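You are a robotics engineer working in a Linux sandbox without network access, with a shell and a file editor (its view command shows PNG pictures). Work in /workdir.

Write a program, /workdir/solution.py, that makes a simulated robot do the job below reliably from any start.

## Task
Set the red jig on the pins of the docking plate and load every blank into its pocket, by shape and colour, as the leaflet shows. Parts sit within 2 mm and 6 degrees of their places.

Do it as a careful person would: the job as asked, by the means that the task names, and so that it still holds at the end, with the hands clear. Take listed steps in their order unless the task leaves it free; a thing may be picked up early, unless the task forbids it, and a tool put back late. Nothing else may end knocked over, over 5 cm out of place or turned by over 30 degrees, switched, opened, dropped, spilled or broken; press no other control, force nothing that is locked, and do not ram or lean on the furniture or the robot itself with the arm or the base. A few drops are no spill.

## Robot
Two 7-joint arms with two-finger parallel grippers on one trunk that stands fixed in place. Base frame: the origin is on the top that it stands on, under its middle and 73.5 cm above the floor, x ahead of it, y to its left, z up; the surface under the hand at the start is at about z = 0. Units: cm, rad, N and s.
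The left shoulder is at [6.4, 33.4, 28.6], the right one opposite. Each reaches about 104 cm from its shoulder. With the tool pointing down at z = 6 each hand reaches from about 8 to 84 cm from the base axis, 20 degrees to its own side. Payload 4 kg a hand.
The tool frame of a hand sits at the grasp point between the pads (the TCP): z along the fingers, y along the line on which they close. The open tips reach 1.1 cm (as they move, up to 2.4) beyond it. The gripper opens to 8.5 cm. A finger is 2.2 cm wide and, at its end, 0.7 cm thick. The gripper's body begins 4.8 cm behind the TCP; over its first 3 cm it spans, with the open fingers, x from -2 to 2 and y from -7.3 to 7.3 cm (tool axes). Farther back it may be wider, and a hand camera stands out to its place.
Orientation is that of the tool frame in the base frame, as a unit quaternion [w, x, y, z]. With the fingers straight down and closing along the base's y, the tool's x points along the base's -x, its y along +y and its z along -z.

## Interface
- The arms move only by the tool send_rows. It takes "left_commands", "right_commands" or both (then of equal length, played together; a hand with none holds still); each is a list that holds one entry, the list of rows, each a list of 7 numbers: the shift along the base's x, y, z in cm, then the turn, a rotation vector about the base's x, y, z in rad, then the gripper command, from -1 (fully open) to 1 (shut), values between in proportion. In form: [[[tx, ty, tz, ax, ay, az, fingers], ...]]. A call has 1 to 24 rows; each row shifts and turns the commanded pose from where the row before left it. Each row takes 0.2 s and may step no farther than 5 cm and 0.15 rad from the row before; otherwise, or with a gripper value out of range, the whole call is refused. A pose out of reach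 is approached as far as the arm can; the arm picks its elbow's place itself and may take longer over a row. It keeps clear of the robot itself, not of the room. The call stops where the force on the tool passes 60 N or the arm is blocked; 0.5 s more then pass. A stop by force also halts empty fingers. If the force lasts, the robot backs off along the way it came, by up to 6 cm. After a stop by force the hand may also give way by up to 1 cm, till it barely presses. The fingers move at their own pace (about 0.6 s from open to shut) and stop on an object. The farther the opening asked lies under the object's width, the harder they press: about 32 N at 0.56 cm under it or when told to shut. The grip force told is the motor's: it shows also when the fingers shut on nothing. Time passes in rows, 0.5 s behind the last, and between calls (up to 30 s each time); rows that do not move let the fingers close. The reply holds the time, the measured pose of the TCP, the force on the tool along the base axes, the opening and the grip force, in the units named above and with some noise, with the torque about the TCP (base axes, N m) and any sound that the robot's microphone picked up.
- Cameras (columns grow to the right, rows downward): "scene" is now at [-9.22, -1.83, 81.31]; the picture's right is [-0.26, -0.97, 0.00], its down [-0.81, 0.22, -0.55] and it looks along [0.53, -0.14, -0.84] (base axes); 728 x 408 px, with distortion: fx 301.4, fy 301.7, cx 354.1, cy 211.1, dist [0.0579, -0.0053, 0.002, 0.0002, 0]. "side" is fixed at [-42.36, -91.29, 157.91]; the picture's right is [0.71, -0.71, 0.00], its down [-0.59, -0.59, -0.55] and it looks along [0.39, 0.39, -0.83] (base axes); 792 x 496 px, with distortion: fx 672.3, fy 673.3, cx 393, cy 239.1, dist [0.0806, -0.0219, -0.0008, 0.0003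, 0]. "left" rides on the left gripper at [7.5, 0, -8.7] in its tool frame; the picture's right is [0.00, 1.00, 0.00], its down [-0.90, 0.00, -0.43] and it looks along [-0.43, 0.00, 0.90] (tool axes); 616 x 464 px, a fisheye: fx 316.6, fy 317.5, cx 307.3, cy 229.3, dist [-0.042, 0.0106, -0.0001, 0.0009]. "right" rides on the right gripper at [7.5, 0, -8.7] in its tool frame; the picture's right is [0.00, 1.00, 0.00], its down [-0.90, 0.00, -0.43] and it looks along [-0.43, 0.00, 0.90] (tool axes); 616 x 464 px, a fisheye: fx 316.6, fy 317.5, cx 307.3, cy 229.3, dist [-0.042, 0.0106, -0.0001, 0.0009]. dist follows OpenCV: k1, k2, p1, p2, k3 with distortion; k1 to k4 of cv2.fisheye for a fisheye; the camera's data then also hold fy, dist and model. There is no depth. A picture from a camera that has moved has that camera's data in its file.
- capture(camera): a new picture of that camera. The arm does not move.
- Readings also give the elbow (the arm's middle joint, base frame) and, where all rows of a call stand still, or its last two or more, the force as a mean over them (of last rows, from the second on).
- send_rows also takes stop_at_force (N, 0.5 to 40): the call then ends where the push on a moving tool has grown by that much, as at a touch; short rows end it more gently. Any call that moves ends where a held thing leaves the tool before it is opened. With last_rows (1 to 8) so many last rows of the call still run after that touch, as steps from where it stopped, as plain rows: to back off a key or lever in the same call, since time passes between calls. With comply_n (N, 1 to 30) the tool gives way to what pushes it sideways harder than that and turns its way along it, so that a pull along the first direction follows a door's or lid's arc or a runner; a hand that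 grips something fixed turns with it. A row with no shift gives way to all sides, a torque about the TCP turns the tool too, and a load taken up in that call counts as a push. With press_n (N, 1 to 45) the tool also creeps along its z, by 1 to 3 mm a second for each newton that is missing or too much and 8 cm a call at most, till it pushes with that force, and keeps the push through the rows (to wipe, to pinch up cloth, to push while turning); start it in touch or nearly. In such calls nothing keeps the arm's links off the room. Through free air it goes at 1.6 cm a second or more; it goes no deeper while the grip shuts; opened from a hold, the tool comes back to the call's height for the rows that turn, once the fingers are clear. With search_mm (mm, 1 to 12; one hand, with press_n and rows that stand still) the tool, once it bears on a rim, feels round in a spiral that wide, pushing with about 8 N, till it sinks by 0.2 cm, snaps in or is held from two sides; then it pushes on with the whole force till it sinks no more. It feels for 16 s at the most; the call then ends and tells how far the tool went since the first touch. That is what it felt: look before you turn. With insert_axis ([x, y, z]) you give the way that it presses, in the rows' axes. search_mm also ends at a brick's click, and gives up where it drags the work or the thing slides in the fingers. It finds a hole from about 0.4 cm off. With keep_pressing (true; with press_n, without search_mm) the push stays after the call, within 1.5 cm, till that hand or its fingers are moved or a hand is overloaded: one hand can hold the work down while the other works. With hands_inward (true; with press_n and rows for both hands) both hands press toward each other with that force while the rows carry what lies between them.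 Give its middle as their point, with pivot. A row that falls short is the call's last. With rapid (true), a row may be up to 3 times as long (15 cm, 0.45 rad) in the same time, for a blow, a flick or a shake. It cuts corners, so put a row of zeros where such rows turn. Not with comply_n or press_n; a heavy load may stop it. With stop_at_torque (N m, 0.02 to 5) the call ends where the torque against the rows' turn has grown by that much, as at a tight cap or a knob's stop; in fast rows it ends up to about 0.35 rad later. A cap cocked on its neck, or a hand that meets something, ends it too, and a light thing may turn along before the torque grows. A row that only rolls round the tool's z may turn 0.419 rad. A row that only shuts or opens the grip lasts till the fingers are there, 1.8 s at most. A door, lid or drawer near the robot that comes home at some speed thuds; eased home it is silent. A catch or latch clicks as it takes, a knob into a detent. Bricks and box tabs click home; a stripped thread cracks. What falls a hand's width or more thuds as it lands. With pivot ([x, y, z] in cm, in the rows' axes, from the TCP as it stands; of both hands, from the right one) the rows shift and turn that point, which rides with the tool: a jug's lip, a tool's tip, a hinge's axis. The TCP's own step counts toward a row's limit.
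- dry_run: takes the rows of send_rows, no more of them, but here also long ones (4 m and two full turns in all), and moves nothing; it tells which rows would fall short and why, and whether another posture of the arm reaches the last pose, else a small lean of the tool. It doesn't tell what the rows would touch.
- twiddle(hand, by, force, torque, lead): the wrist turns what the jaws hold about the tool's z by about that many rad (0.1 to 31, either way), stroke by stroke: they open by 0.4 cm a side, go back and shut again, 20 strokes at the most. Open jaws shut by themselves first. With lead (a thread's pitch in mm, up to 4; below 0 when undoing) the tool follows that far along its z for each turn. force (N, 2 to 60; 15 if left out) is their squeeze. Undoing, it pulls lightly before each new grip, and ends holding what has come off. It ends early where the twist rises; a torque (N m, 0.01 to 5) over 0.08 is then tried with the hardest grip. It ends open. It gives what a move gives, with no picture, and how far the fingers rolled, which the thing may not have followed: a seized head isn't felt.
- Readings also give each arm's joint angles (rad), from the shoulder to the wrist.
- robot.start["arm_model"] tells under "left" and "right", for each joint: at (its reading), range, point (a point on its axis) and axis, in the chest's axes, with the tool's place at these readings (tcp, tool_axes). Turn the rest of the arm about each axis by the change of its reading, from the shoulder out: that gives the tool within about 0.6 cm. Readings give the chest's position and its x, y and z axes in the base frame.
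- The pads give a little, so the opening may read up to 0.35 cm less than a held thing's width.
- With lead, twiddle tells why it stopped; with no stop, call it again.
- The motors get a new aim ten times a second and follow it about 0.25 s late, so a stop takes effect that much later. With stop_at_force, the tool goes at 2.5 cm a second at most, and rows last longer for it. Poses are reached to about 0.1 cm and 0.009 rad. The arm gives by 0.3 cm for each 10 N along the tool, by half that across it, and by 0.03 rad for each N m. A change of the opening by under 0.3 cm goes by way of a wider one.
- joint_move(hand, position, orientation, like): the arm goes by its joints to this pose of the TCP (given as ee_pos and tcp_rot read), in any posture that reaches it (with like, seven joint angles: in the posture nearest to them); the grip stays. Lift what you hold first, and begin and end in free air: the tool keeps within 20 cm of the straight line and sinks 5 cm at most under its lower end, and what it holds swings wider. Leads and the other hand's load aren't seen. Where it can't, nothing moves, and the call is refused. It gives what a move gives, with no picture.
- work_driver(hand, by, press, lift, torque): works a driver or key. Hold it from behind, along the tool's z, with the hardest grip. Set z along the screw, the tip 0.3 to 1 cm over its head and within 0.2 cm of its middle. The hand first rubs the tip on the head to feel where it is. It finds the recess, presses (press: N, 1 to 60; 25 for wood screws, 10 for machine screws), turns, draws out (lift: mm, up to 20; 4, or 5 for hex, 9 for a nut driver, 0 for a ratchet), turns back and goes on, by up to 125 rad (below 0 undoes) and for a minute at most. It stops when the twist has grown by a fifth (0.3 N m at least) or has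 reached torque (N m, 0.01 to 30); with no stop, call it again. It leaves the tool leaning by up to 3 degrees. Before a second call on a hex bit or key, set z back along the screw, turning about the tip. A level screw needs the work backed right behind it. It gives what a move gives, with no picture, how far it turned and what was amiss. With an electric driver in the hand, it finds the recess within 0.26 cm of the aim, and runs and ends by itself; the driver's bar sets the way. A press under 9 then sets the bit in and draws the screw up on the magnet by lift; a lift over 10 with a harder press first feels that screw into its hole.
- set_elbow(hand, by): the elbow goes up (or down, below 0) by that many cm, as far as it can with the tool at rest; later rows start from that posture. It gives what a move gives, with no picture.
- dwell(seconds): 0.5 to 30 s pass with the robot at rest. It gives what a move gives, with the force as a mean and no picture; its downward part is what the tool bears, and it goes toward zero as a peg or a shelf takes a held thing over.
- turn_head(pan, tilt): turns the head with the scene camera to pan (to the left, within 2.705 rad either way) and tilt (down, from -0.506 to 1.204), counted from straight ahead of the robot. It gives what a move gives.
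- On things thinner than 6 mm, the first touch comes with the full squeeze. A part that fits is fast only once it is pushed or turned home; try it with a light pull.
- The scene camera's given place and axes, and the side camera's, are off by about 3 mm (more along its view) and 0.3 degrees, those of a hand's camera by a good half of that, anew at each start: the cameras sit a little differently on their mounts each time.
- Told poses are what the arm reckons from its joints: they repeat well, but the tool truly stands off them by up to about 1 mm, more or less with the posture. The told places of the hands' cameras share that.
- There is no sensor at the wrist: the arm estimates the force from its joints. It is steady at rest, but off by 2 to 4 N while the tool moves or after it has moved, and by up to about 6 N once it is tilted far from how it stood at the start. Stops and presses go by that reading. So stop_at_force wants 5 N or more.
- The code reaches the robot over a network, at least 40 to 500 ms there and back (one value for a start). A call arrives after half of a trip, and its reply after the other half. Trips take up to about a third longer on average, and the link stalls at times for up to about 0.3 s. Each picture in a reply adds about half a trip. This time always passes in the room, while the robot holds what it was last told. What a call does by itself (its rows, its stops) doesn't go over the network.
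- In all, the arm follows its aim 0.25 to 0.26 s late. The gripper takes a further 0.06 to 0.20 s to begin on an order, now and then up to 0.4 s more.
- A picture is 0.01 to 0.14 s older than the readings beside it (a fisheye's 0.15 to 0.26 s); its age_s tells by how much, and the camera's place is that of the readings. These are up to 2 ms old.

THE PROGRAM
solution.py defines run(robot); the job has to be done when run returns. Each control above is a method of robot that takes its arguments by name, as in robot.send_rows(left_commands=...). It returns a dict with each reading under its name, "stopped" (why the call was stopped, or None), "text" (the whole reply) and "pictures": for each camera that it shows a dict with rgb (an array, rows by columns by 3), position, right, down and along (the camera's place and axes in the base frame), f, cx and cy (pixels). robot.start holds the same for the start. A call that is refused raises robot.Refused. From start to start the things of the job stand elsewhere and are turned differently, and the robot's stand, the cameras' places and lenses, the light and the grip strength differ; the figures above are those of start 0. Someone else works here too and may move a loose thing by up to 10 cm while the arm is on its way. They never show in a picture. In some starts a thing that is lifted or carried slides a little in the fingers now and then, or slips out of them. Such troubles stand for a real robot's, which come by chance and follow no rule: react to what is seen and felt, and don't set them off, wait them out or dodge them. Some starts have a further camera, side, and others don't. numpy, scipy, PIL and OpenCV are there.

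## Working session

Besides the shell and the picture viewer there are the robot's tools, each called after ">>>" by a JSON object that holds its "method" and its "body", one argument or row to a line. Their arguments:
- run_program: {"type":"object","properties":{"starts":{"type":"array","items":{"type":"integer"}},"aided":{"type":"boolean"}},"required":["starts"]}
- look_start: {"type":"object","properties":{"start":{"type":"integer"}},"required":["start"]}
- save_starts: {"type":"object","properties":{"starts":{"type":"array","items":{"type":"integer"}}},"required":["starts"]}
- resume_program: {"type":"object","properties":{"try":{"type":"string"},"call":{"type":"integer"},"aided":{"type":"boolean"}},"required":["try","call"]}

Start 0 reads:
time_s: 0.0
left_ee_pos: [37.61, -0.6, 24.19]
left_tcp_rot: [0.0, 0.0, 1.0, 0.0]
left_contact_force: [0.0, 0.0, 0.0]
left_torque: [0.0, 0.0, 0.0]
left_grip_width: 8.53
left_grip_force: 0.1
left_joint angles: [0.768, 0.419, -0.066, 1.541, 0.028, 1.182, 2.304]
left_elbow: [18.7, 21.52, 66.99]
right_ee_pos: [42.04, -64.23, 24.87]
right_tcp_rot: [0.001, -0.001, 1.0, 0.0]
right_contact_force: [0.0, 0.0, 0.0]
right_torque: [0.0, 0.0, 0.0]
right_grip_width: 8.53
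right_grip_force: 0.1
right_joint angles: [-0.611, 0.443, 0.162, 1.478, -0.075, 1.223, -2.358]
right_elbow: [20.62, -43.89, 66.48]
chest position: [0.01, -0.0, 28.57]
chest axes: [[1.0, 0.0, 0.0], [0.0, 1.0, 0.0], [0.0, 0.0, 1.0]]
head pan, tilt: [-0.264, 0.991]
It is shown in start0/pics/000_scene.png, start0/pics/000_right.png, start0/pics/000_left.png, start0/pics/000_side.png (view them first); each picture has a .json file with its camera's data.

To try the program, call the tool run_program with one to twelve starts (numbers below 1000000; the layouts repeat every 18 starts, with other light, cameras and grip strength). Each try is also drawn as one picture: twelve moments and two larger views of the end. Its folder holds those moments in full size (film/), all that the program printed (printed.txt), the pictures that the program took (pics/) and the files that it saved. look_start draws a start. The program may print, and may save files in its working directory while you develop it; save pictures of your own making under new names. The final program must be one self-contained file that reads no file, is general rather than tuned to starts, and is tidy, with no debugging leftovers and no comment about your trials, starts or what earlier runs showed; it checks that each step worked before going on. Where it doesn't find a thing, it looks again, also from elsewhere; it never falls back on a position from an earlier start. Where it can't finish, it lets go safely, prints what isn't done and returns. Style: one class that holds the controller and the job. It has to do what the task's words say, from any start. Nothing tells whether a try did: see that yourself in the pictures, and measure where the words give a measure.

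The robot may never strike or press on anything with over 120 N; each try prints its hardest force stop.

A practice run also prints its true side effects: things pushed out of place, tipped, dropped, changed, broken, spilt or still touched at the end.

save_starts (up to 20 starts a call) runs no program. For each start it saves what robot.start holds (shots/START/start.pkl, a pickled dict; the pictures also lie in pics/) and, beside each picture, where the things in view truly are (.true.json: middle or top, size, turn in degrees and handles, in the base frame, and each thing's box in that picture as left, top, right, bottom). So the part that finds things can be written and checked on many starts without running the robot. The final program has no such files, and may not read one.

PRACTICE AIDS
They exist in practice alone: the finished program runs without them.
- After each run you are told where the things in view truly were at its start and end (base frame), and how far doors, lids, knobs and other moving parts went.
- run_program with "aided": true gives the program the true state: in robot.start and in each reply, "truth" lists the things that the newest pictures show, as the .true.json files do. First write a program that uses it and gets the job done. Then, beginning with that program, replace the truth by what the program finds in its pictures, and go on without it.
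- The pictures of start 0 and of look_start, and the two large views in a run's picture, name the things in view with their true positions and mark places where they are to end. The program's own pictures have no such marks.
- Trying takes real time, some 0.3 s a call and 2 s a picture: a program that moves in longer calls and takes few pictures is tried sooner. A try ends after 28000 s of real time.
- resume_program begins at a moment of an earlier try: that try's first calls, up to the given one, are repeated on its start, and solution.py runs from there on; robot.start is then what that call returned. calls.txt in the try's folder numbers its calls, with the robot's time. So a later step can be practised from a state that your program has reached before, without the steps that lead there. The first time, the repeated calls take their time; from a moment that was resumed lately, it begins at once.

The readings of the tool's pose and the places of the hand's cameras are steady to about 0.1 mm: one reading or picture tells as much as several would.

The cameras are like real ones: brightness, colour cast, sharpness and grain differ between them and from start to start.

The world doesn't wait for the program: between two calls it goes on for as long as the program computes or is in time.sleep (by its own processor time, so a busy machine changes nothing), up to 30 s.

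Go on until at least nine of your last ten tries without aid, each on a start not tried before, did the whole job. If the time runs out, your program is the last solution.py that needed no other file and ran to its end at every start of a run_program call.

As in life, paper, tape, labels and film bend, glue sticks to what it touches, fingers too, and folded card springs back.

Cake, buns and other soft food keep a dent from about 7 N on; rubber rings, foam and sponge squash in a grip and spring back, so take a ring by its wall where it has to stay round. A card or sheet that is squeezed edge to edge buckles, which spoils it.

```bash
cd /workdir; ls -laR . | head -50; cat start0/pics/*.json; nproc; python3 -c "import numpy, scipy, cv2, PIL; print(numpy.__version__, scipy.__version__, cv2.__version__, PIL.__version__)"; python3 --version
```

```text
.:
total 16
drwxr-xr-x  4 agent agent 4096 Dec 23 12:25 .
drwxr-xr-x 22 root  root  4096 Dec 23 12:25 ..
drwxr-xr-x  2 agent agent 4096 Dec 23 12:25 pics
drwxr-xr-x  3 agent agent 4096 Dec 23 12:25 start0

./pics:
total 8
drwxr-xr-x 2 agent agent 4096 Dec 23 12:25 .
drwxr-xr-x 4 agent agent 4096 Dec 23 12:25 ..

./start0:
total 12
drwxr-xr-x 3 agent agent 4096 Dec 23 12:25 .
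drwxr-xr-x 4 agent agent 4096 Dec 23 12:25 ..
drwxr-xr-x 2 agent agent 4096 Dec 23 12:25 pics

./start0/pics:
total 1764
drwxr-xr-x 2 agent agent   4096 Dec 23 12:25 .
drwxr-xr-x 3 agent agent   4096 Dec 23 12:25 ..
-rw-r--r-- 1 agent agent    270 Jan  1  1970 000_left.json
-rw-r--r-- 1 agent agent 432059 Jan  1  1970 000_left.png
-rw-r--r-- 1 agent agent    267 Jan  1  1970 000_right.json
-rw-r--r-- 1 agent agent 367248 Jan  1  1970 000_right.png
-rw-r--r-- 1 agent agent    271 Jan  1  1970 000_scene.json
-rw-r--r-- 1 agent agent 474243 Jan  1  1970 000_scene.png
-rw-r--r-- 1 agent agent    275 Jan  1  1970 000_side.json
-rw-r--r-- 1 agent agent 500405 Jan  1  1970 000_side.png
{"position": [30.05, -0.54, 32.88], "right": [0.0009, 1.0, -0.0015], "down": [0.9025, -0.0002, 0.4309], "along": [0.4309, -0.0017, -0.9025], "f": 316.6, "cx": 307.3, "cy": 229.3, "fy": 317.5, "dist": [-0.042, 0.0106, -0.0001, 0.0009], "model": "fisheye", "age_s": 0.224}{"position": [34.39, -64.21, 33.67], "right": [0.0, 1.0, -0.0019], "down": [0.9021, 0.0009, 0.4316], "along": [0.4316, -0.0016, -0.9021], "f": 316.6, "cx": 307.3, "cy": 229.3, "fy": 317.5, "dist": [-0.042, 0.0106, -0.0001, 0.0009], "model": "fisheye", "age_s": 0.195}{"position": [-9.22, -1.83, 81.31], "right": [-0.2604, -0.9655, 0.0], "down": [-0.8082, 0.218, -0.5472], "along": [0.5283, -0.1425, -0.837], "f": 301.4, "cx": 354.1, "cy": 211.1, "fy": 301.7, "dist": [0.0579, -0.0053, 0.002, 0.0002, 0], "model": "radial", "age_s": 0.025}{"position": [-42.36, -91.29, 157.91], "right": [0.7081, -0.7061, 0.0], "down": [-0.5893, -0.591, -0.5509], "along": [0.389, 0.3901, -0.8346], "f": 672.3, "cx": 393.0, "cy": 239.1, "fy": 673.3, "dist": [0.0806, -0.0219, -0.0008, 0.0003, 0], "model": "radial", "age_s": 0.022}2
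2.3.5 1.16.1 4.12.0 12.3.0
Python 3.13.15
```

View /workdir/start0/pics/000_scene.png

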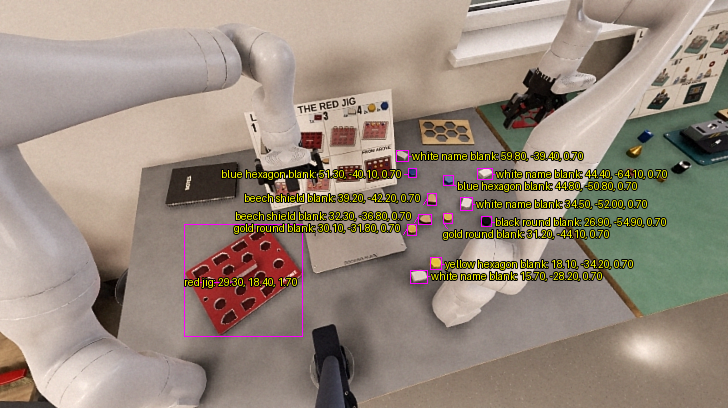

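View /workdir/start0/pics/000_right.png

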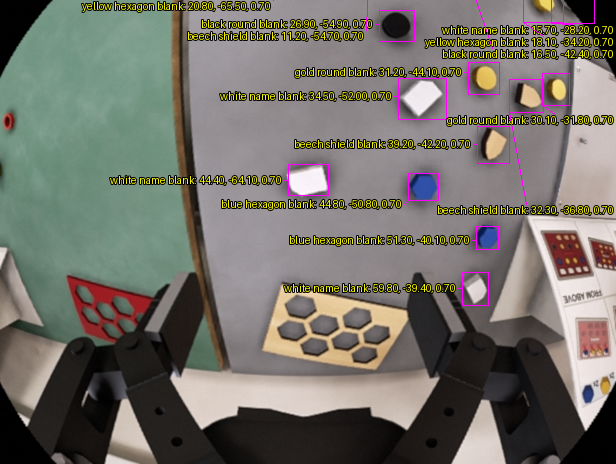

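View /workdir/start0/pics/000_left.png

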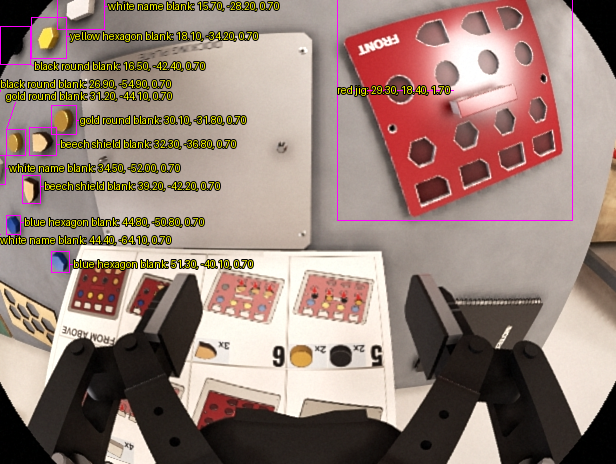

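View /workdir/start0/pics/000_side.png

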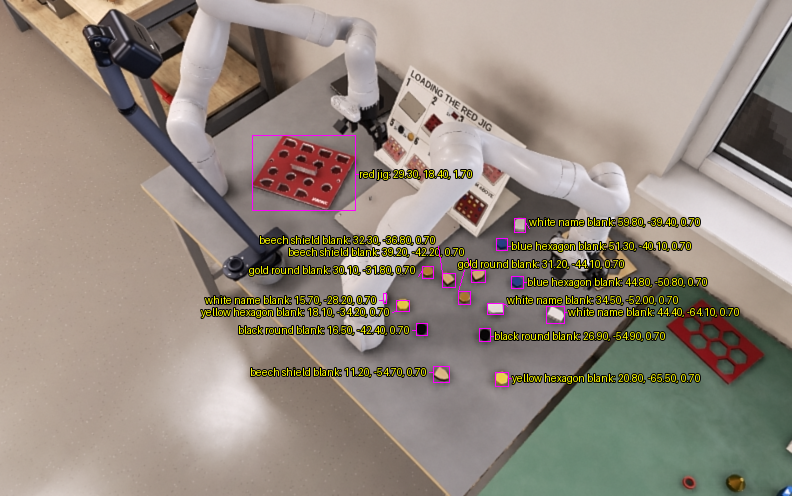

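>>> {"method": "save_starts", "body": {
  "starts": [0,1,2,3,4,5,6,7,8,9,10,11,12,13,14,15,16,17]
}}

```text
shots/0: start.pkl, pics/000_scene.true.json, pics/000_right.true.json, pics/000_left.true.json, pics/000_side.true.json
shots/1: start.pkl, pics/000_scene.true.json, pics/000_right.true.json, pics/000_left.true.json, pics/000_side.true.json
shots/2: start.pkl, pics/000_scene.true.json, pics/000_right.true.json, pics/000_left.true.json, pics/000_side.true.json
shots/3: start.pkl, pics/000_scene.true.json, pics/000_right.true.json, pics/000_left.true.json, pics/000_side.true.json
shots/4: start.pkl, pics/000_scene.true.json, pics/000_right.true.json, pics/000_left.true.json, pics/000_side.true.json
shots/5: start.pkl, pics/000_scene.true.json, pics/000_right.true.json, pics/000_left.true.json, pics/000_side.true.json
shots/6: start.pkl, pics/000_scene.true.json, pics/000_right.true.json, pics/000_left.true.json, pics/000_side.true.json
shots/7: start.pkl, pics/000_scene.true.json, pics/000_right.true.json, pics/000_left.true.json, pics/000_side.true.json
shots/8: start.pkl, pics/000_scene.true.json, pics/000_right.true.json, pics/000_left.true.json, pics/000_side.true.json
shots/9: start.pkl, pics/000_scene.true.json, pics/000_right.true.json, pics/000_left.true.json, pics/000_side.true.json
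shots/10: start.pkl, pics/000_scene.true.json, pics/000_right.true.json, pics/000_left.true.json, pics/000_side.true.json
shots/11: start.pkl, pics/000_scene.true.json, pics/000_right.true.json, pics/000_left.true.json, pics/000_side.true.json
shots/12: start.pkl, pics/000_scene.true.json, pics/000_right.true.json, pics/000_left.true.json, pics/000_side.true.json
shots/13: start.pkl, pics/000_scene.true.json, pics/000_right.true.json, pics/000_left.true.json, pics/000_side.true.json
shots/14: start.pkl, pics/000_scene.true.json, pics/000_right.true.json, pics/000_left.true.json, pics/000_side.true.json
shots/15: start.pkl, pics/000_scene.true.json, pics/000_right.true.json, pics/000_left.true.json, pics/000_side.true.json
shots/16: start.pkl, pics/000_scene.true.json, pics/000_right.true.json, pics/000_left.true.json, pics/000_side.true.json
shots/17: start.pkl, pics/000_scene.true.json, pics/000_right.true.json, pics/000_left.true.json, pics/000_side.true.json
```

```bash
cd /workdir; ls -R shots/0; cat shots/0/pics/000_scene.true.json; echo; python3 -c "
import pickle
s=pickle.load(open('shots/0/start.pkl','rb'))
for k,v in s.items():
    if k=='pictures':
        for c,p in v.items(): print(c,{a:(b if a!='rgb' else b.shape) for a,b in p.items()})
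    else: print(k,':',v)
"
```

```text
shots/0:
pics
start.pkl

shots/0/pics:
000_left.json
000_left.png
000_left.true.json
000_right.json
000_right.png
000_right.true.json
000_scene.json
000_scene.png
000_scene.true.json
000_side.json
000_side.png
000_side.true.json
{"time_s": 0.0, "things": [{"name": "red jig", "centre": [29.3, 18.4, 1.7], "size": [24.4, 21.0, 3.4], "yaw": -66.0, "tilt": 0, "foot_top_z": [0.0, 3.4], "box": [184, 224, 302, 336]}, {"name": "white name blank", "centre": [44.4, -64.1, 0.7], "size": [3.8, 2.6, 1.4], "yaw": -76.0, "tilt": 0, "foot_top_z": [0.0, 1.4], "box": [477, 168, 492, 179]}, {"name": "white name blank", "centre": [15.7, -28.2, 0.7], "size": [3.8, 2.6, 1.4], "yaw": -90.0, "tilt": 0, "foot_top_z": [0.0, 1.4], "box": [410, 270, 427, 283]}, {"name": "white name blank", "centre": [59.8, -39.4, 0.7], "size": [3.8, 2.6, 1.4], "yaw": 38.0, "tilt": 0, "foot_top_z": [0.0, 1.4], "box": [396, 150, 408, 161]}, {"name": "white name blank", "centre": [34.5, -52.0, 0.7], "size": [3.8, 2.6, 1.4], "yaw": 137.0, "tilt": 0, "foot_top_z": [0.0, 1.4], "box": [460, 197, 472, 210]}, {"name": "blue hexagon blank", "centre": [51.3, -40.1, 0.7], "size": [3.2, 2.8, 1.4], "yaw": 26.0, "tilt": 0, "foot_top_z": [0.0, 1.4], "box": [408, 168, 416, 177]}, {"name": "yellow hexagon blank", "centre": [20.8, -65.5, 0.7], "size": [3.2, 2.8, 1.4], "yaw": 95.0, "tilt": 0, "foot_top_z": [0.0, 1.4]}, {"name": "yellow hexagon blank", "centre": [18.1, -34.2, 0.7], "size": [3.2, 2.8, 1.4], "yaw": -102.0, "tilt": 0, "foot_top_z": [0.0, 1.4], "box": [430, 257, 441, 269]}, {"name": "blue hexagon blank", "centre": [44.8, -50.8, 0.7], "size": [3.2, 2.8, 1.4], "yaw": 152.0, "tilt": 0, "foot_top_z": [0.0, 1.4], "box": [443, 175, 453, 185]}, {"name": "gold round blank", "centre": [31.2, -44.1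, 0.7], "size": [2.8, 2.8, 1.4], "yaw": 131.0, "tilt": 0, "foot_top_z": [0.0, 1.4], "box": [443, 213, 452, 223]}, {"name": "black round blank", "centre": [16.5, -42.4, 0.7], "size": [2.8, 2.8, 1.4], "yaw": 142.0, "tilt": 0, "foot_top_z": [0.0, 1.4]}, {"name": "gold round blank", "centre": [30.1, -31.8, 0.7], "size": [2.8, 2.8, 1.4], "yaw": -87.0, "tilt": 0, "foot_top_z": [0.0, 1.4], "box": [407, 224, 416, 235]}, {"name": "black round blank", "centre": [26.9, -54.9, 0.7], "size": [2.8, 2.8, 1.4], "yaw": 77.0, "tilt": 0, "foot_top_z": [0.0, 1.4], "box": [481, 216, 491, 226]}, {"name": "beech shield blank", "centre": [39.2, -42.2, 0.7], "size": [3.6, 2.6, 1.4], "yaw": -21.0, "tilt": 0, "foot_top_z": [0.0, 1.4], "box": [427, 193, 436, 205]}, {"name": "beech shield blank", "centre": [11.2, -54.7, 0.7], "size": [3.6, 2.6, 1.4], "yaw": -79.0, "tilt": 0, "foot_top_z": [0.0, 1.4]}, {"name": "beech shield blank", "centre": [32.3, -36.8, 0.7], "size": [3.6, 2.6, 1.4], "yaw": 81.0, "tilt": 0, "foot_top_z": [0.0, 1.4], "box": [418, 214, 431, 224]}]}
stopped : None
text : time_s: 0.0
left_ee_pos: [37.61, -0.6, 24.19]
left_tcp_rot: [0.0, 0.0, 1.0, 0.0]
left_contact_force: [0.0, 0.0, 0.0]
left_torque: [0.0, 0.0, 0.0]
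left_grip_width: 8.53
left_grip_force: 0.1
left_joint angles: [0.768, 0.419, -0.066, 1.541, 0.028, 1.182, 2.304]
left_elbow: [18.7, 21.52, 66.99]
right_ee_pos: [42.04, -64.23, 24.87]
right_tcp_rot: [0.001, -0.001, 1.0, 0.0]
right_contact_force: [0.0, 0.0, 0.0]
right_torque: [0.0, 0.0, 0.0]
right_grip_width: 8.53
right_grip_force: 0.1
right_joint angles: [-0.611, 0.443, 0.162, 1.478, -0.075, 1.223, -2.358]
right_elbow: [20.62, -43.89, 66.48]
chest position: [0.01, -0.0, 28.57]
chest axes: [[1.0, 0.0, 0.0], [0.0, 1.0, 0.0], [0.0, 0.0, 1.0]]
head pan, tilt: [-0.264, 0.991]
time_s : 0.0
left_ee_pos : [37.61, -0.6, 24.19]
left_tcp_rot : [0.0, 0.0, 1.0, 0.0]
left_contact_force : [0.0, 0.0, 0.0]
left_torque : [0.0, 0.0, 0.0]
left_grip_width : 8.53
left_grip_force : 0.1
left_joint angles : [0.768, 0.419, -0.066, 1.541, 0.028, 1.182, 2.304]
left_elbow : [18.7, 21.52, 66.99]
right_ee_pos : [42.04, -64.23, 24.87]
right_tcp_rot : [0.001, -0.001, 1.0, 0.0]
right_contact_force : [0.0, 0.0, 0.0]
right_torque : [0.0, 0.0, 0.0]
right_grip_width : 8.53
right_grip_force : 0.1
right_joint angles : [-0.611, 0.443, 0.162, 1.478, -0.075, 1.223, -2.358]
right_elbow : [20.62, -43.89, 66.48]
chest position : [0.01, -0.0, 28.57]
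chest axes : [[1.0, 0.0, 0.0], [0.0, 1.0, 0.0], [0.0, 0.0, 1.0]]
head pan, tilt : [-0.264, 0.991]
scene {'position': array([-9.22, -1.83, 81.31]), 'right': array([-0.2604, -0.9655,  0.    ]), 'down': array([-0.8082,  0.218 , -0.5472]), 'along': array([ 0.5283, -0.1425, -0.837 ]), 'f': 301.4, 'cx': 354.1, 'cy': 211.1, 'fy': 301.7, 'dist': array([ 0.0579, -0.0053,  0.002 ,  0.0002,  0.    ]), 'model': 'radial', 'age_s': 0.025, 'rgb': (408, 728, 3)}
right {'position': array([ 34.39, -64.21,  33.67]), 'right': array([ 0.    ,  1.    , -0.0019]), 'down': array([9.021e-01, 9.000e-04, 4.316e-01]), 'along': array([ 0.4316, -0.0016, -0.9021]), 'f': 316.6, 'cx': 307.3, 'cy': 229.3, 'fy': 317.5, 'dist': array([-0.042 ,  0.0106, -0.0001,  0.0009]), 'model': 'fisheye', 'age_s': 0.195, 'rgb': (464, 616, 3)}
left {'position': array([30.05, -0.54, 32.88]), 'right': array([ 9.0e-04,  1.0e+00, -1.5e-03]), 'down': array([ 9.025e-01, -2.000e-04,  4.309e-01]), 'along': array([ 0.4309, -0.0017, -0.9025]), 'f': 316.6, 'cx': 307.3, 'cy': 229.3, 'fy': 317.5, 'dist': array([-0.042 ,  0.0106, -0.0001,  0.0009]), 'model': 'fisheye', 'age_s': 0.224, 'rgb': (464, 616, 3)}
side {'position': array([-42.36, -91.29, 157.91]), 'right': array([ 0.7081, -0.7061,  0.    ]), 'down': array([-0.5893, -0.591 , -0.5509]), 'along': array([ 0.389 ,  0.3901, -0.8346]), 'f': 672.3, 'cx': 393.0, 'cy': 239.1, 'fy': 673.3, 'dist': array([ 0.0806, -0.0219, -0.0008,  0.0003,  0.    ]), 'model': 'radial', 'age_s': 0.022, 'rgb': (496, 792, 3)}
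arm_model : {'left': {'at': [0.7676, 0.41888, -0.06562, 1.54165, 0.02845, 1.18141, 2.30314], 'range': [[-3.05433, 3.05433], [-2.19911, 2.19911], [-3.05433, 3.05433], [0.03491, 2.53073], [-3.05433, 3.05433], [-2.04204, 2.04204], [-3.05433, 3.05433]], 'point': [[6.0, 33.0, -12.83], [6.37, 33.39, 0.0], [12.97, 27.9, 19.22], [18.66, 21.53, 38.46], [31.09, 6.76, 30.57], [37.63, -0.54, 26.56], [37.62, -0.57, 9.81]], 'axis': [[0.0, 0.0, -1.0], [0.6944, 0.7196, 0.0], [0.2927, -0.2824, 0.9135], [0.736, 0.6765, -0.0267], [0.6187, -0.6881, -0.3791], [0.7435, 0.6687, -0.0004], [0.0001, -0.0007, -1.0]], 'slides': [False, False, False, False, False, False, False], 'tcp': [37.62, -0.58, -4.39], 'tool_axes': [[-1.0, -0.0002, -0.0001], [-0.0002, 1.0, -0.0007], [0.0001, -0.0007, -1.0]]}, 'right': {'at': [-0.61017, 0.44419, 0.16266, 1.47899, -0.07435, 1.22313, -2.35794], 'range': [[-3.05433, 3.05433], [-2.19911, 2.19911], [-3.05433, 3.05433], [0.03491, 2.53073], [-3.05433, 3.05433], [-2.04204, 2.04204], [-3.05433, 3.05433]], 'point': [[6.0, -33.0, -12.83], [5.69, -33.44, 0.0], [12.74, -39.14, 19.0], [20.58, -43.86, 37.95], [34.92, -57.22, 30.83], [42.0, -64.23, 27.24], [42.03, -64.23, 10.49]], 'axis': [[0.0, 0.0, 1.0], [0.573, 0.8195, 0.0], [-0.3521, 0.2462, -0.903], [0.6853, 0.725, -0.0696], [-0.6671, 0.6631, 0.3395], [0.7051, 0.7091, 0.0003], [-0.0012, 0.0008, 1.0]], 'slides': [False, False, False, False, False, False, False], 'tcp': [42.05, -64.24, -3.71], 'tool_axes': [[-1.0, -0.0011, -0.0012], [-0.0011, 1.0, -0.0008], [0.0012, -0.0008, -1.0]]}}
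```

```bash
cd /workdir; mkdir -p dev; cat > dev/sheet.py <<'E'
import pickle, numpy as np, cv2, sys
cam=sys.argv[1]; ids=[int(a) for a in sys.argv[3:]]
ims=[]
for i in ids:
    s=pickle.load(open(f'shots/{i}/start.pkl','rb'))
    if cam in s['pictures']:
        im=s['pictures'][cam]['rgb'][:,:,::-1].copy()
        cv2.putText(im,str(i),(5,25),0,0.9,(0,255,0),2); ims.append(im)
h=max(i.shape[0] for i in ims); w=max(i.shape[1] for i in ims)
nc=2 if cam in('scene','side') else 3
nr=(len(ims)+nc-1)//nc
out=np.zeros((nr*h,nc*w,3),np.uint8)
for k,im in enumerate(ims): out[k//nc*h:k//nc*h+im.shape[0],k%nc*w:k%nc*w+im.shape[1]]=im
cv2.imwrite(sys.argv[2],out)
E
python3 dev/sheet.py scene dev/s1.png 0 1 2 3 4 5; python3 dev/sheet.py scene dev/s2.png 6 7 8 9 10 11; python3 dev/sheet.py scene dev/s3.png 12 13 14 15 16 17
python3 - <<'E'
import json,glob,pickle,collections
for i in range(18):
    T={}
    for f in glob.glob(f'shots/{i}/pics/*.true.json'):
        for t in json.load(open(f))['things']: T[(t['name'],tuple(t['centre']))]=t
    s=pickle.load(open(f'shots/{i}/start.pkl','rb'))
    j=[t for t in T.values() if 'jig' in t['name']]
    b=[t for t in T.values() if 'blank' in t['name']]
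    print(i,[(t['name'],t['centre'],t['yaw'],t['size']) for t in j],len(b),dict(collections.Counter(t['name'].replace(' blank','') for t in b)))
    print('    ',s['left_ee_pos'],s['right_ee_pos'],s['head pan, tilt'],s['chest position'], 'x',min(t['centre'][0] for t in b),max(t['centre'][0] for t in b),'y',min(t['centre'][1] for t in b),max(t['centre'][1] for t in b),{t['centre'][2] for t in b},[t['name'] for t in T.values() if t not in j+b],list(s['pictures']))
E
```

```text
0 [('red jig', [29.3, 18.4, 1.7], -66.0, [24.4, 21.0, 3.4])] 15 {'white name': 4, 'blue hexagon': 2, 'yellow hexagon': 2, 'gold round': 2, 'black round': 2, 'beech shield': 3}
     [37.61, -0.6, 24.19] [42.04, -64.23, 24.87] [-0.264, 0.991] [0.01, -0.0, 28.57] x 11.2 59.8 y -65.5 -28.2 {0.7} [] ['scene', 'right', 'left', 'side']
1 [('red jig', [30.9, 37.0, 1.7], 41.0, [24.4, 21.0, 3.4])] 15 {'white name': 4, 'blue hexagon': 2, 'yellow hexagon': 2, 'gold round': 2, 'black round': 2, 'beech shield': 3}
     [54.29, 1.63, 32.64] [53.78, -47.59, 25.79] [0.353, 1.201] [-0.0, -0.01, 28.59] x 16.6 53.2 y -36.5 5.4 {0.7} [] ['scene', 'right', 'left', 'side']
2 [('red jig', [28.0, 34.8, 1.7], -178.0, [24.4, 21.0, 3.4])] 15 {'white name': 4, 'blue hexagon': 2, 'yellow hexagon': 2, 'gold round': 2, 'black round': 2, 'beech shield': 3}
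     [54.33, 1.06, 29.14] [48.41, -37.91, 34.04] [0.101, 1.084] [-0.01, 0.01, 28.57] x 15.3 63.6 y -40.3 -5.8 {0.7} [] ['scene', 'right', 'left', 'side']
3 [('red jig', [36.0, 35.1, 1.7], 76.0, [24.4, 21.0, 3.4])] 15 {'white name': 4, 'blue hexagon': 2, 'yellow hexagon': 2, 'gold round': 2, 'black round': 2, 'beech shield': 3}
     [53.77, 8.2, 34.5] [46.28, -47.76, 29.93] [0.099, 1.201] [-0.0, 0.01, 28.59] x 13.2 51.8 y -39.6 1.3 {0.7} [] ['scene', 'right', 'left', 'side']
4 [('red jig', [29.7, 41.4, 1.7], 73.0, [24.4, 21.0, 3.4])] 15 {'white name': 4, 'blue hexagon': 2, 'yellow hexagon': 2, 'gold round': 2, 'black round': 2, 'beech shield': 3}
     [44.47, 11.6, 29.4] [42.52, -17.52, 30.9] [0.199, 1.101] [0.01, -0.02, 28.57] x 13.2 50.8 y -33.0 6.1 {0.7} [] ['scene', 'right', 'left', 'side']
5 [('red jig', [32.7, 38.6, 1.7], 130.0, [24.4, 21.0, 3.4])] 15 {'white name': 4, 'blue hexagon': 2, 'yellow hexagon': 2, 'gold round': 2, 'black round': 2, 'beech shield': 3}
     [53.61, 9.27, 25.39] [35.6, -29.08, 34.39] [0.297, 1.155] [-0.0, 0.01, 28.58] x 15.7 59.9 y -37.7 -9.8 {0.7} [] ['scene', 'right', 'left', 'side']
6 [('red jig', [37.9, 37.3, 1.7], 77.0, [24.4, 21.0, 3.4])] 15 {'white name': 4, 'blue hexagon': 2, 'yellow hexagon': 2, 'gold round': 2, 'black round': 2, 'beech shield': 3}
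     [59.73, 1.47, 24.39] [48.68, -58.92, 28.85] [0.309, 1.201] [-0.01, -0.01, 28.57] x 5.5 47.4 y -40.9 0.1 {0.7} [] ['scene', 'right', 'left', 'side']
7 [('red jig', [38.6, 50.5, 1.7], -127.0, [24.4, 21.0, 3.4])] 15 {'white name': 4, 'blue hexagon': 2, 'yellow hexagon': 2, 'gold round': 2, 'black round': 2, 'beech shield': 3}
     [44.26, 12.73, 29.88] [46.45, -28.18, 24.5] [0.419, 1.119] [0.0, 0.02, 28.58] x 12.0 59.3 y -40.6 -1.9 {0.7} [] ['scene', 'right', 'left', 'side']
8 [('red jig', [40.1, 47.0, 1.7], -88.0, [24.4, 21.0, 3.4])] 15 {'white name': 4, 'blue hexagon': 2, 'yellow hexagon': 2, 'gold round': 2, 'black round': 2, 'beech shield': 3}
     [45.28, 8.03, 33.56] [51.37, -32.95, 25.63] [0.204, 1.042] [-0.01, 0.02, 28.59] x 14.7 51.1 y -37.4 3.4 {0.7} [] ['scene', 'right', 'left', 'side']
9 [('red jig', [24.0, 8.8, 1.7], -62.0, [24.4, 21.0, 3.4])] 15 {'white name': 4, 'blue hexagon': 2, 'yellow hexagon': 2, 'gold round': 2, 'black round': 2, 'beech shield': 3}
     [54.15, -4.3, 31.27] [6.44, -80.18, 25.91] [-0.51, 1.169] [0.01, -0.01, 28.59] x 0.6 40.1 y -71.8 -27.6 {0.7} [] ['scene', 'right', 'left', 'side']
10 [('red jig', [36.8, 45.4, 1.7], -55.0, [24.4, 21.0, 3.4])] 15 {'white name': 4, 'blue hexagon': 2, 'yellow hexagon': 2, 'gold round': 2, 'black round': 2, 'beech shield': 3}
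     [54.15, 4.46, 31.46] [47.11, -34.08, 31.03] [-0.04, 0.974] [-0.0, 0.0, 28.58] x 14.1 52.0 y -40.2 -9.9 {0.7} [] ['scene', 'right', 'left', 'side']
11 [('red jig', [32.1, 46.6, 1.7], 94.0, [24.4, 21.0, 3.4])] 15 {'white name': 4, 'blue hexagon': 2, 'yellow hexagon': 2, 'gold round': 2, 'black round': 2, 'beech shield': 3}
     [53.82, 7.61, 29.42] [46.79, -27.58, 34.07] [0.068, 1.119] [-0.01, 0.0, 28.57] x 6.3 53.0 y -40.3 3.6 {0.7} [] ['scene', 'right', 'left', 'side']
12 [('red jig', [27.9, 43.6, 1.7], 75.0, [24.4, 21.0, 3.4])] 15 {'white name': 4, 'blue hexagon': 2, 'yellow hexagon': 2, 'gold round': 2, 'black round': 2, 'beech shield': 3}
     [53.79, 7.64, 28.9] [44.78, -30.75, 30.21] [0.202, 1.108] [0.01, -0.01, 28.57] x 2.5 51.3 y -37.3 -3.4 {0.7} [] ['scene', 'right', 'left', 'side']
13 [('red jig', [28.9, 37.8, 1.7], 13.0, [24.4, 21.0, 3.4])] 15 {'white name': 4, 'blue hexagon': 2, 'yellow hexagon': 2, 'gold round': 2, 'black round': 2, 'beech shield': 3}
     [54.35, -0.28, 34.36] [51.07, -51.28, 26.93] [0.335, 1.031] [0.0, 0.02, 28.59] x 6.1 51.9 y -41.7 -9.5 {0.7} [] ['scene', 'right', 'left', 'side']
14 [('red jig', [37.7, 48.6, 1.7], 150.0, [24.4, 21.0, 3.4])] 15 {'white name': 4, 'blue hexagon': 2, 'yellow hexagon': 2, 'gold round': 2, 'black round': 2, 'beech shield': 3}
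     [54.19, 4.05, 28.02] [46.25, -37.01, 24.74] [0.351, 1.028] [0.01, -0.0, 28.55] x 16.2 57.2 y -40.4 -10.0 {0.7} [] ['scene', 'right', 'left', 'side']
15 [('red jig', [31.9, 26.7, 1.7], -77.0, [24.4, 21.0, 3.4])] 15 {'white name': 4, 'blue hexagon': 2, 'yellow hexagon': 2, 'gold round': 2, 'black round': 2, 'beech shield': 3}
     [54.17, -4.67, 33.73] [43.51, -57.61, 30.46] [-0.349, 1.035] [0.01, 0.01, 28.6] x 6.5 53.0 y -59.9 -20.8 {0.7} [] ['scene', 'right', 'left', 'side']
16 [('red jig', [30.0, 47.7, 1.7], 177.0, [24.4, 21.0, 3.4])] 15 {'white name': 4, 'blue hexagon': 2, 'yellow hexagon': 2, 'gold round': 2, 'black round': 2, 'beech shield': 3}
     [45.36, 7.51, 34.6] [54.72, -44.12, 25.44] [0.077, 1.004] [0.01, -0.0, 28.57] x 7.5 62.4 y -38.8 -2.9 {0.7} [] ['scene', 'right', 'left', 'side']
17 [('red jig', [29.6, 35.3, 1.7], 171.0, [24.4, 21.0, 3.4])] 15 {'white name': 4, 'blue hexagon': 2, 'yellow hexagon': 2, 'gold round': 2, 'black round': 2, 'beech shield': 3}
     [54.21, 3.55, 34.06] [35.61, -29.11, 33.85] [0.119, 1.196] [-0.01, -0.01, 28.58] x 9.7 60.0 y -43.8 -8.9 {0.7} [] ['scene', 'right', 'left', 'side']
```

View /workdir/dev/s1.png

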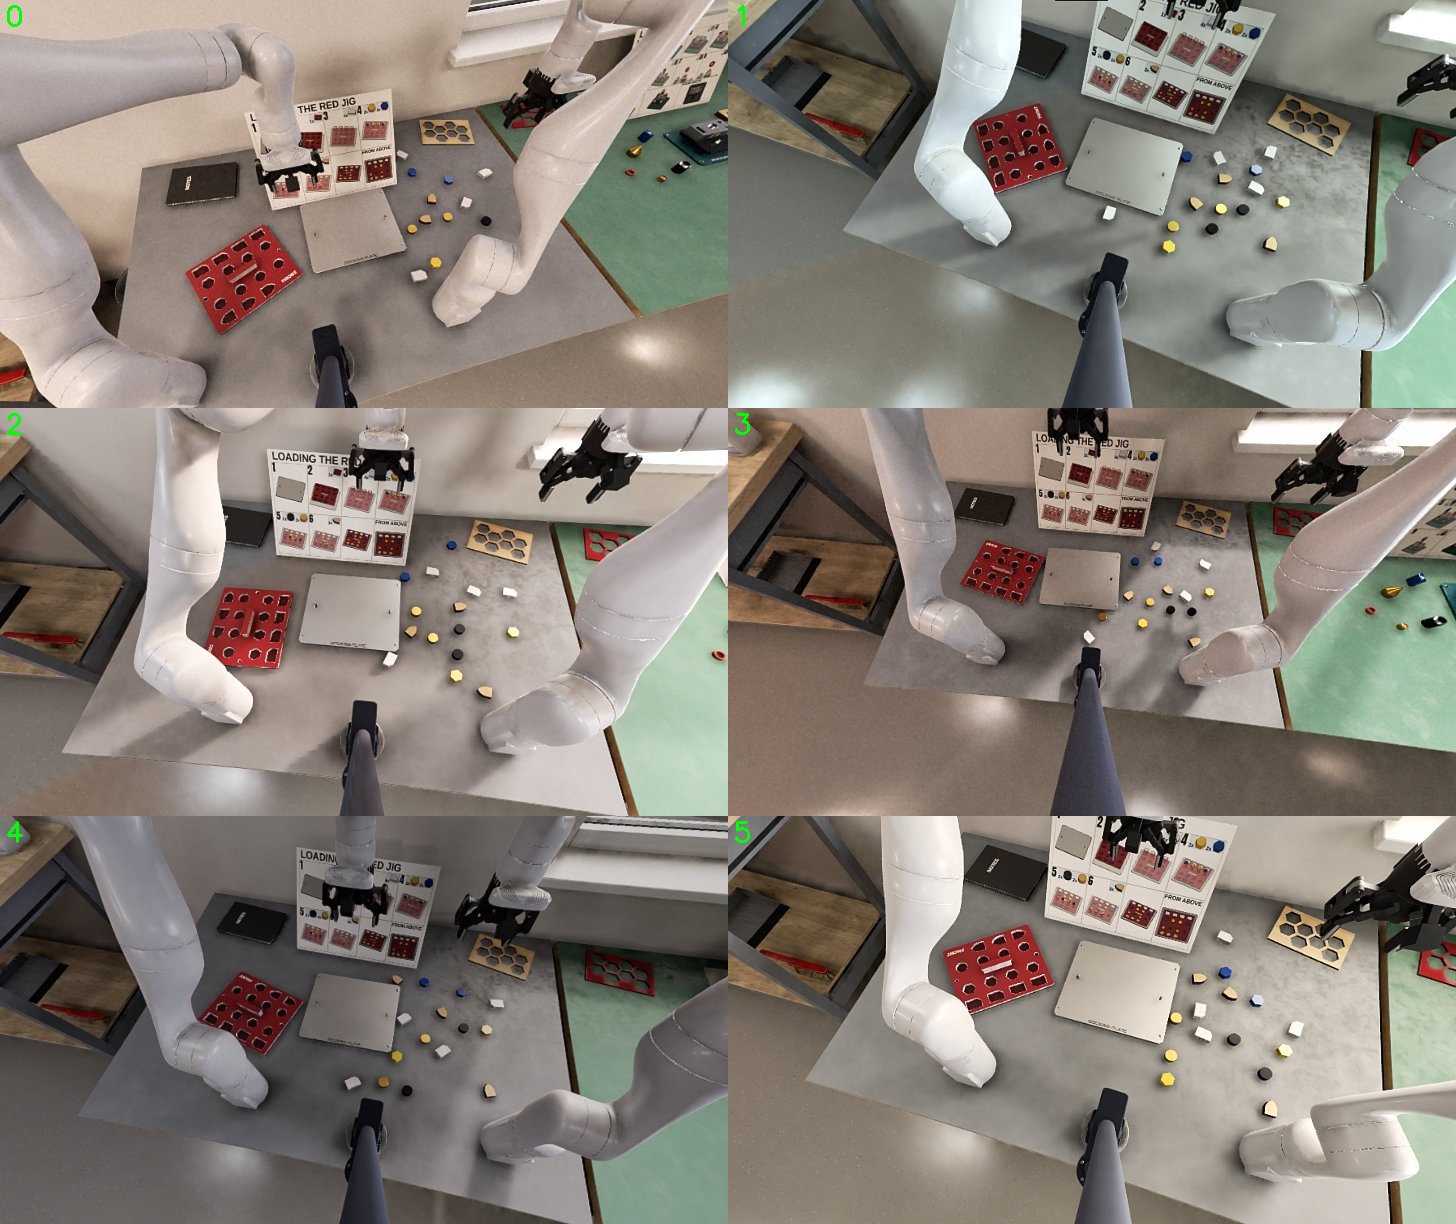

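View /workdir/dev/s2.png

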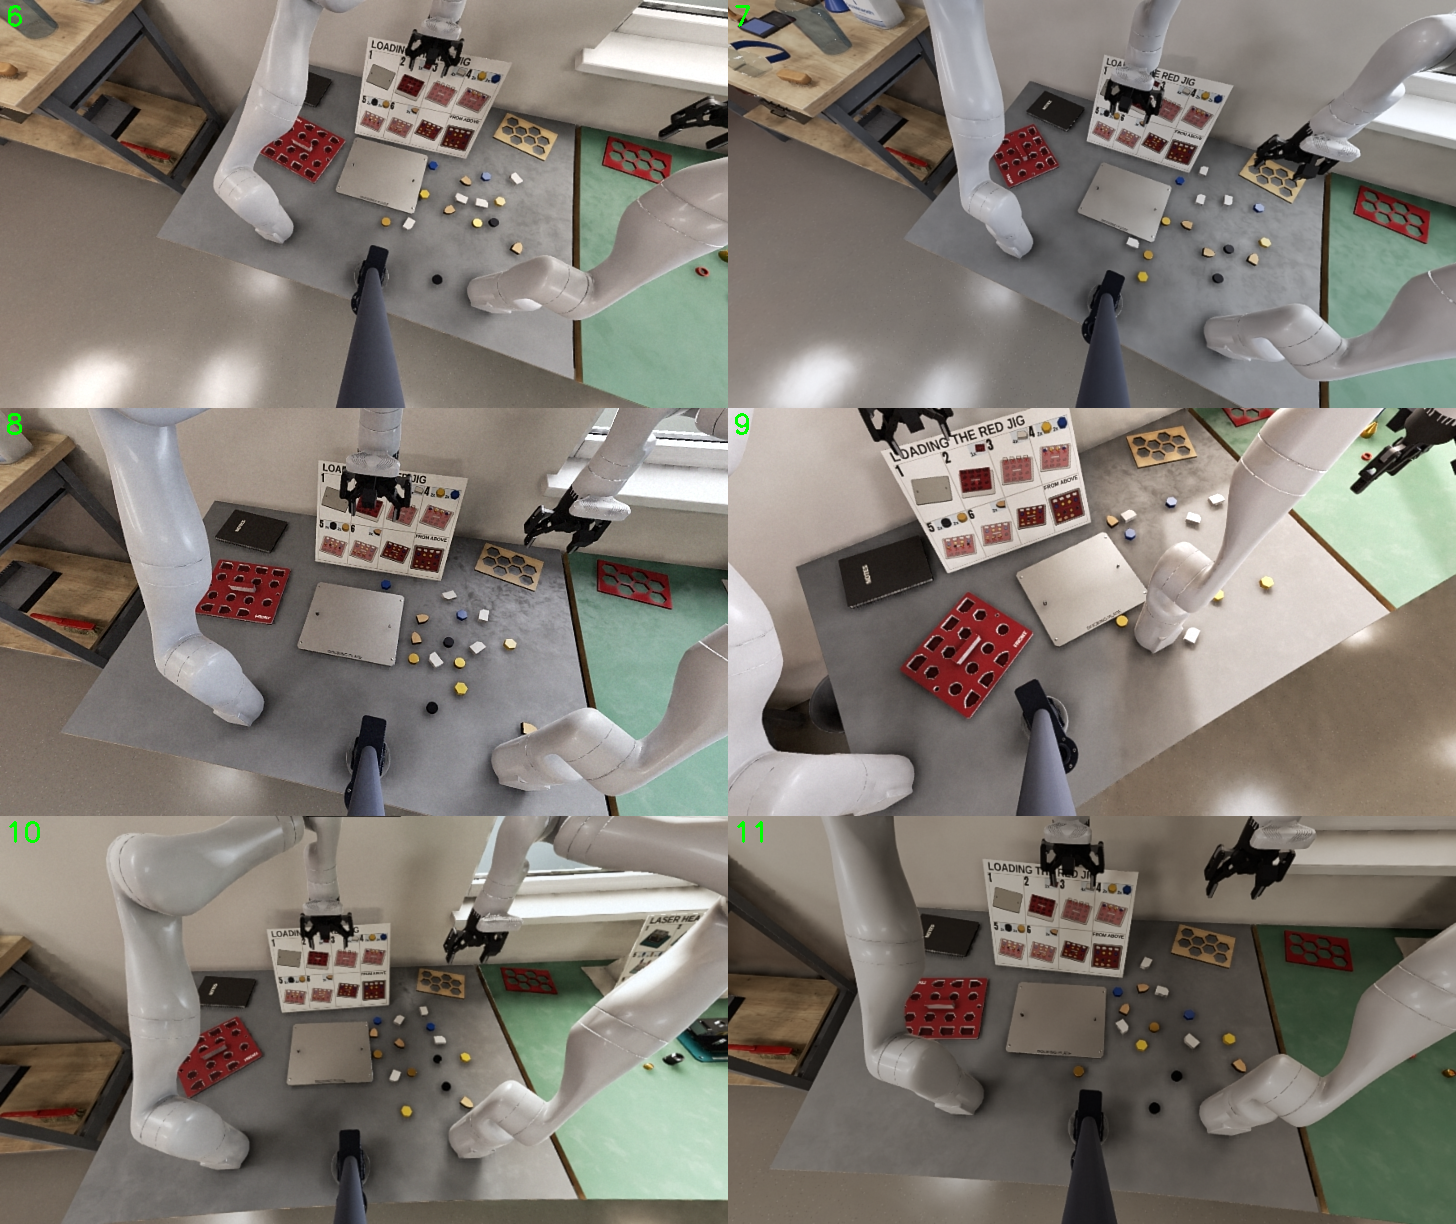

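View /workdir/dev/s3.png

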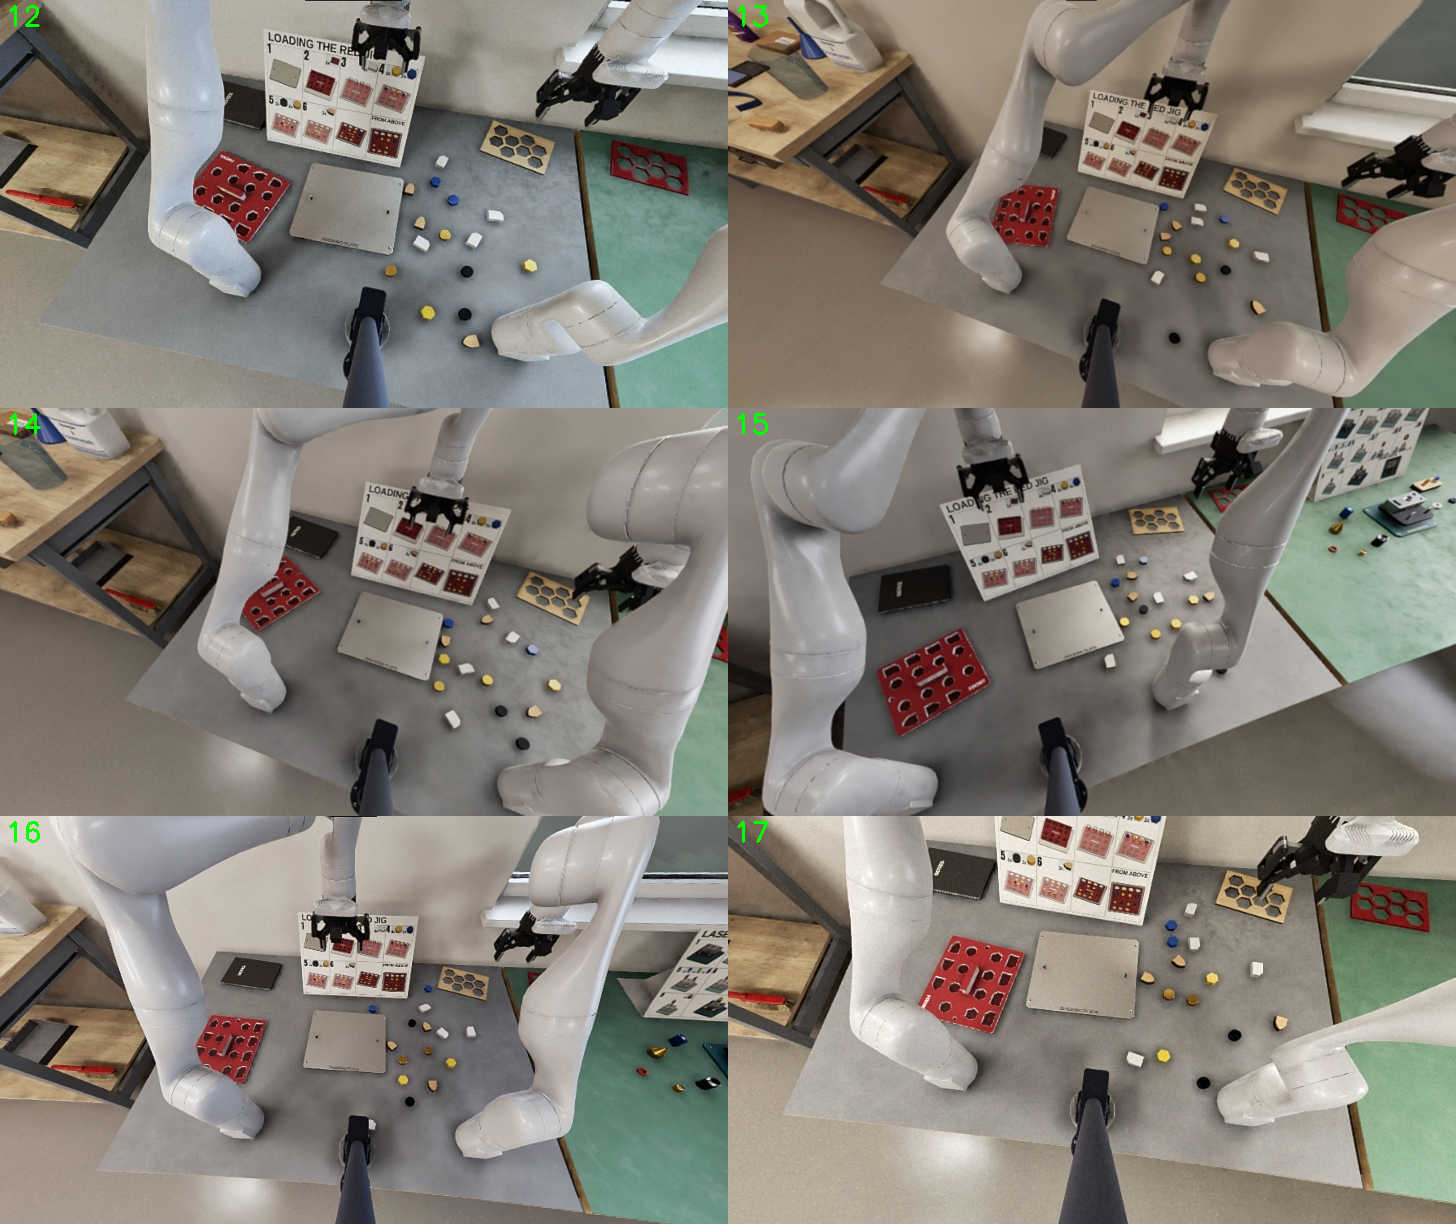

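```bash
cd /workdir; python3 dev/sheet.py left dev/s1.png 0 1 2 4 7 8;  python3 dev/sheet.py right dev/s2.png 0 4 5 7 11 17; python3 - <<'E'
import pickle,cv2,numpy as np
ims=[]
for i,box in ((9,(140,0,400,180)),(17,(240,0,500,180)),(1,(320,0,580,180)),(5,(290,0,550,180))):
    s=pickle.load(open(f'shots/{i}/start.pkl','rb'))
    im=s['pictures']['scene']['rgb'][box[1]:box[3],box[0]:box[2],::-1]
    ims.append(cv2.resize(im,None,fx=3,fy=3,interpolation=cv2.INTER_CUBIC))
cv2.imwrite('dev/s3.png',np.vstack([np.hstack(ims[:2]),np.hstack(ims[2:])]))
E
```

```text
(no output)
```

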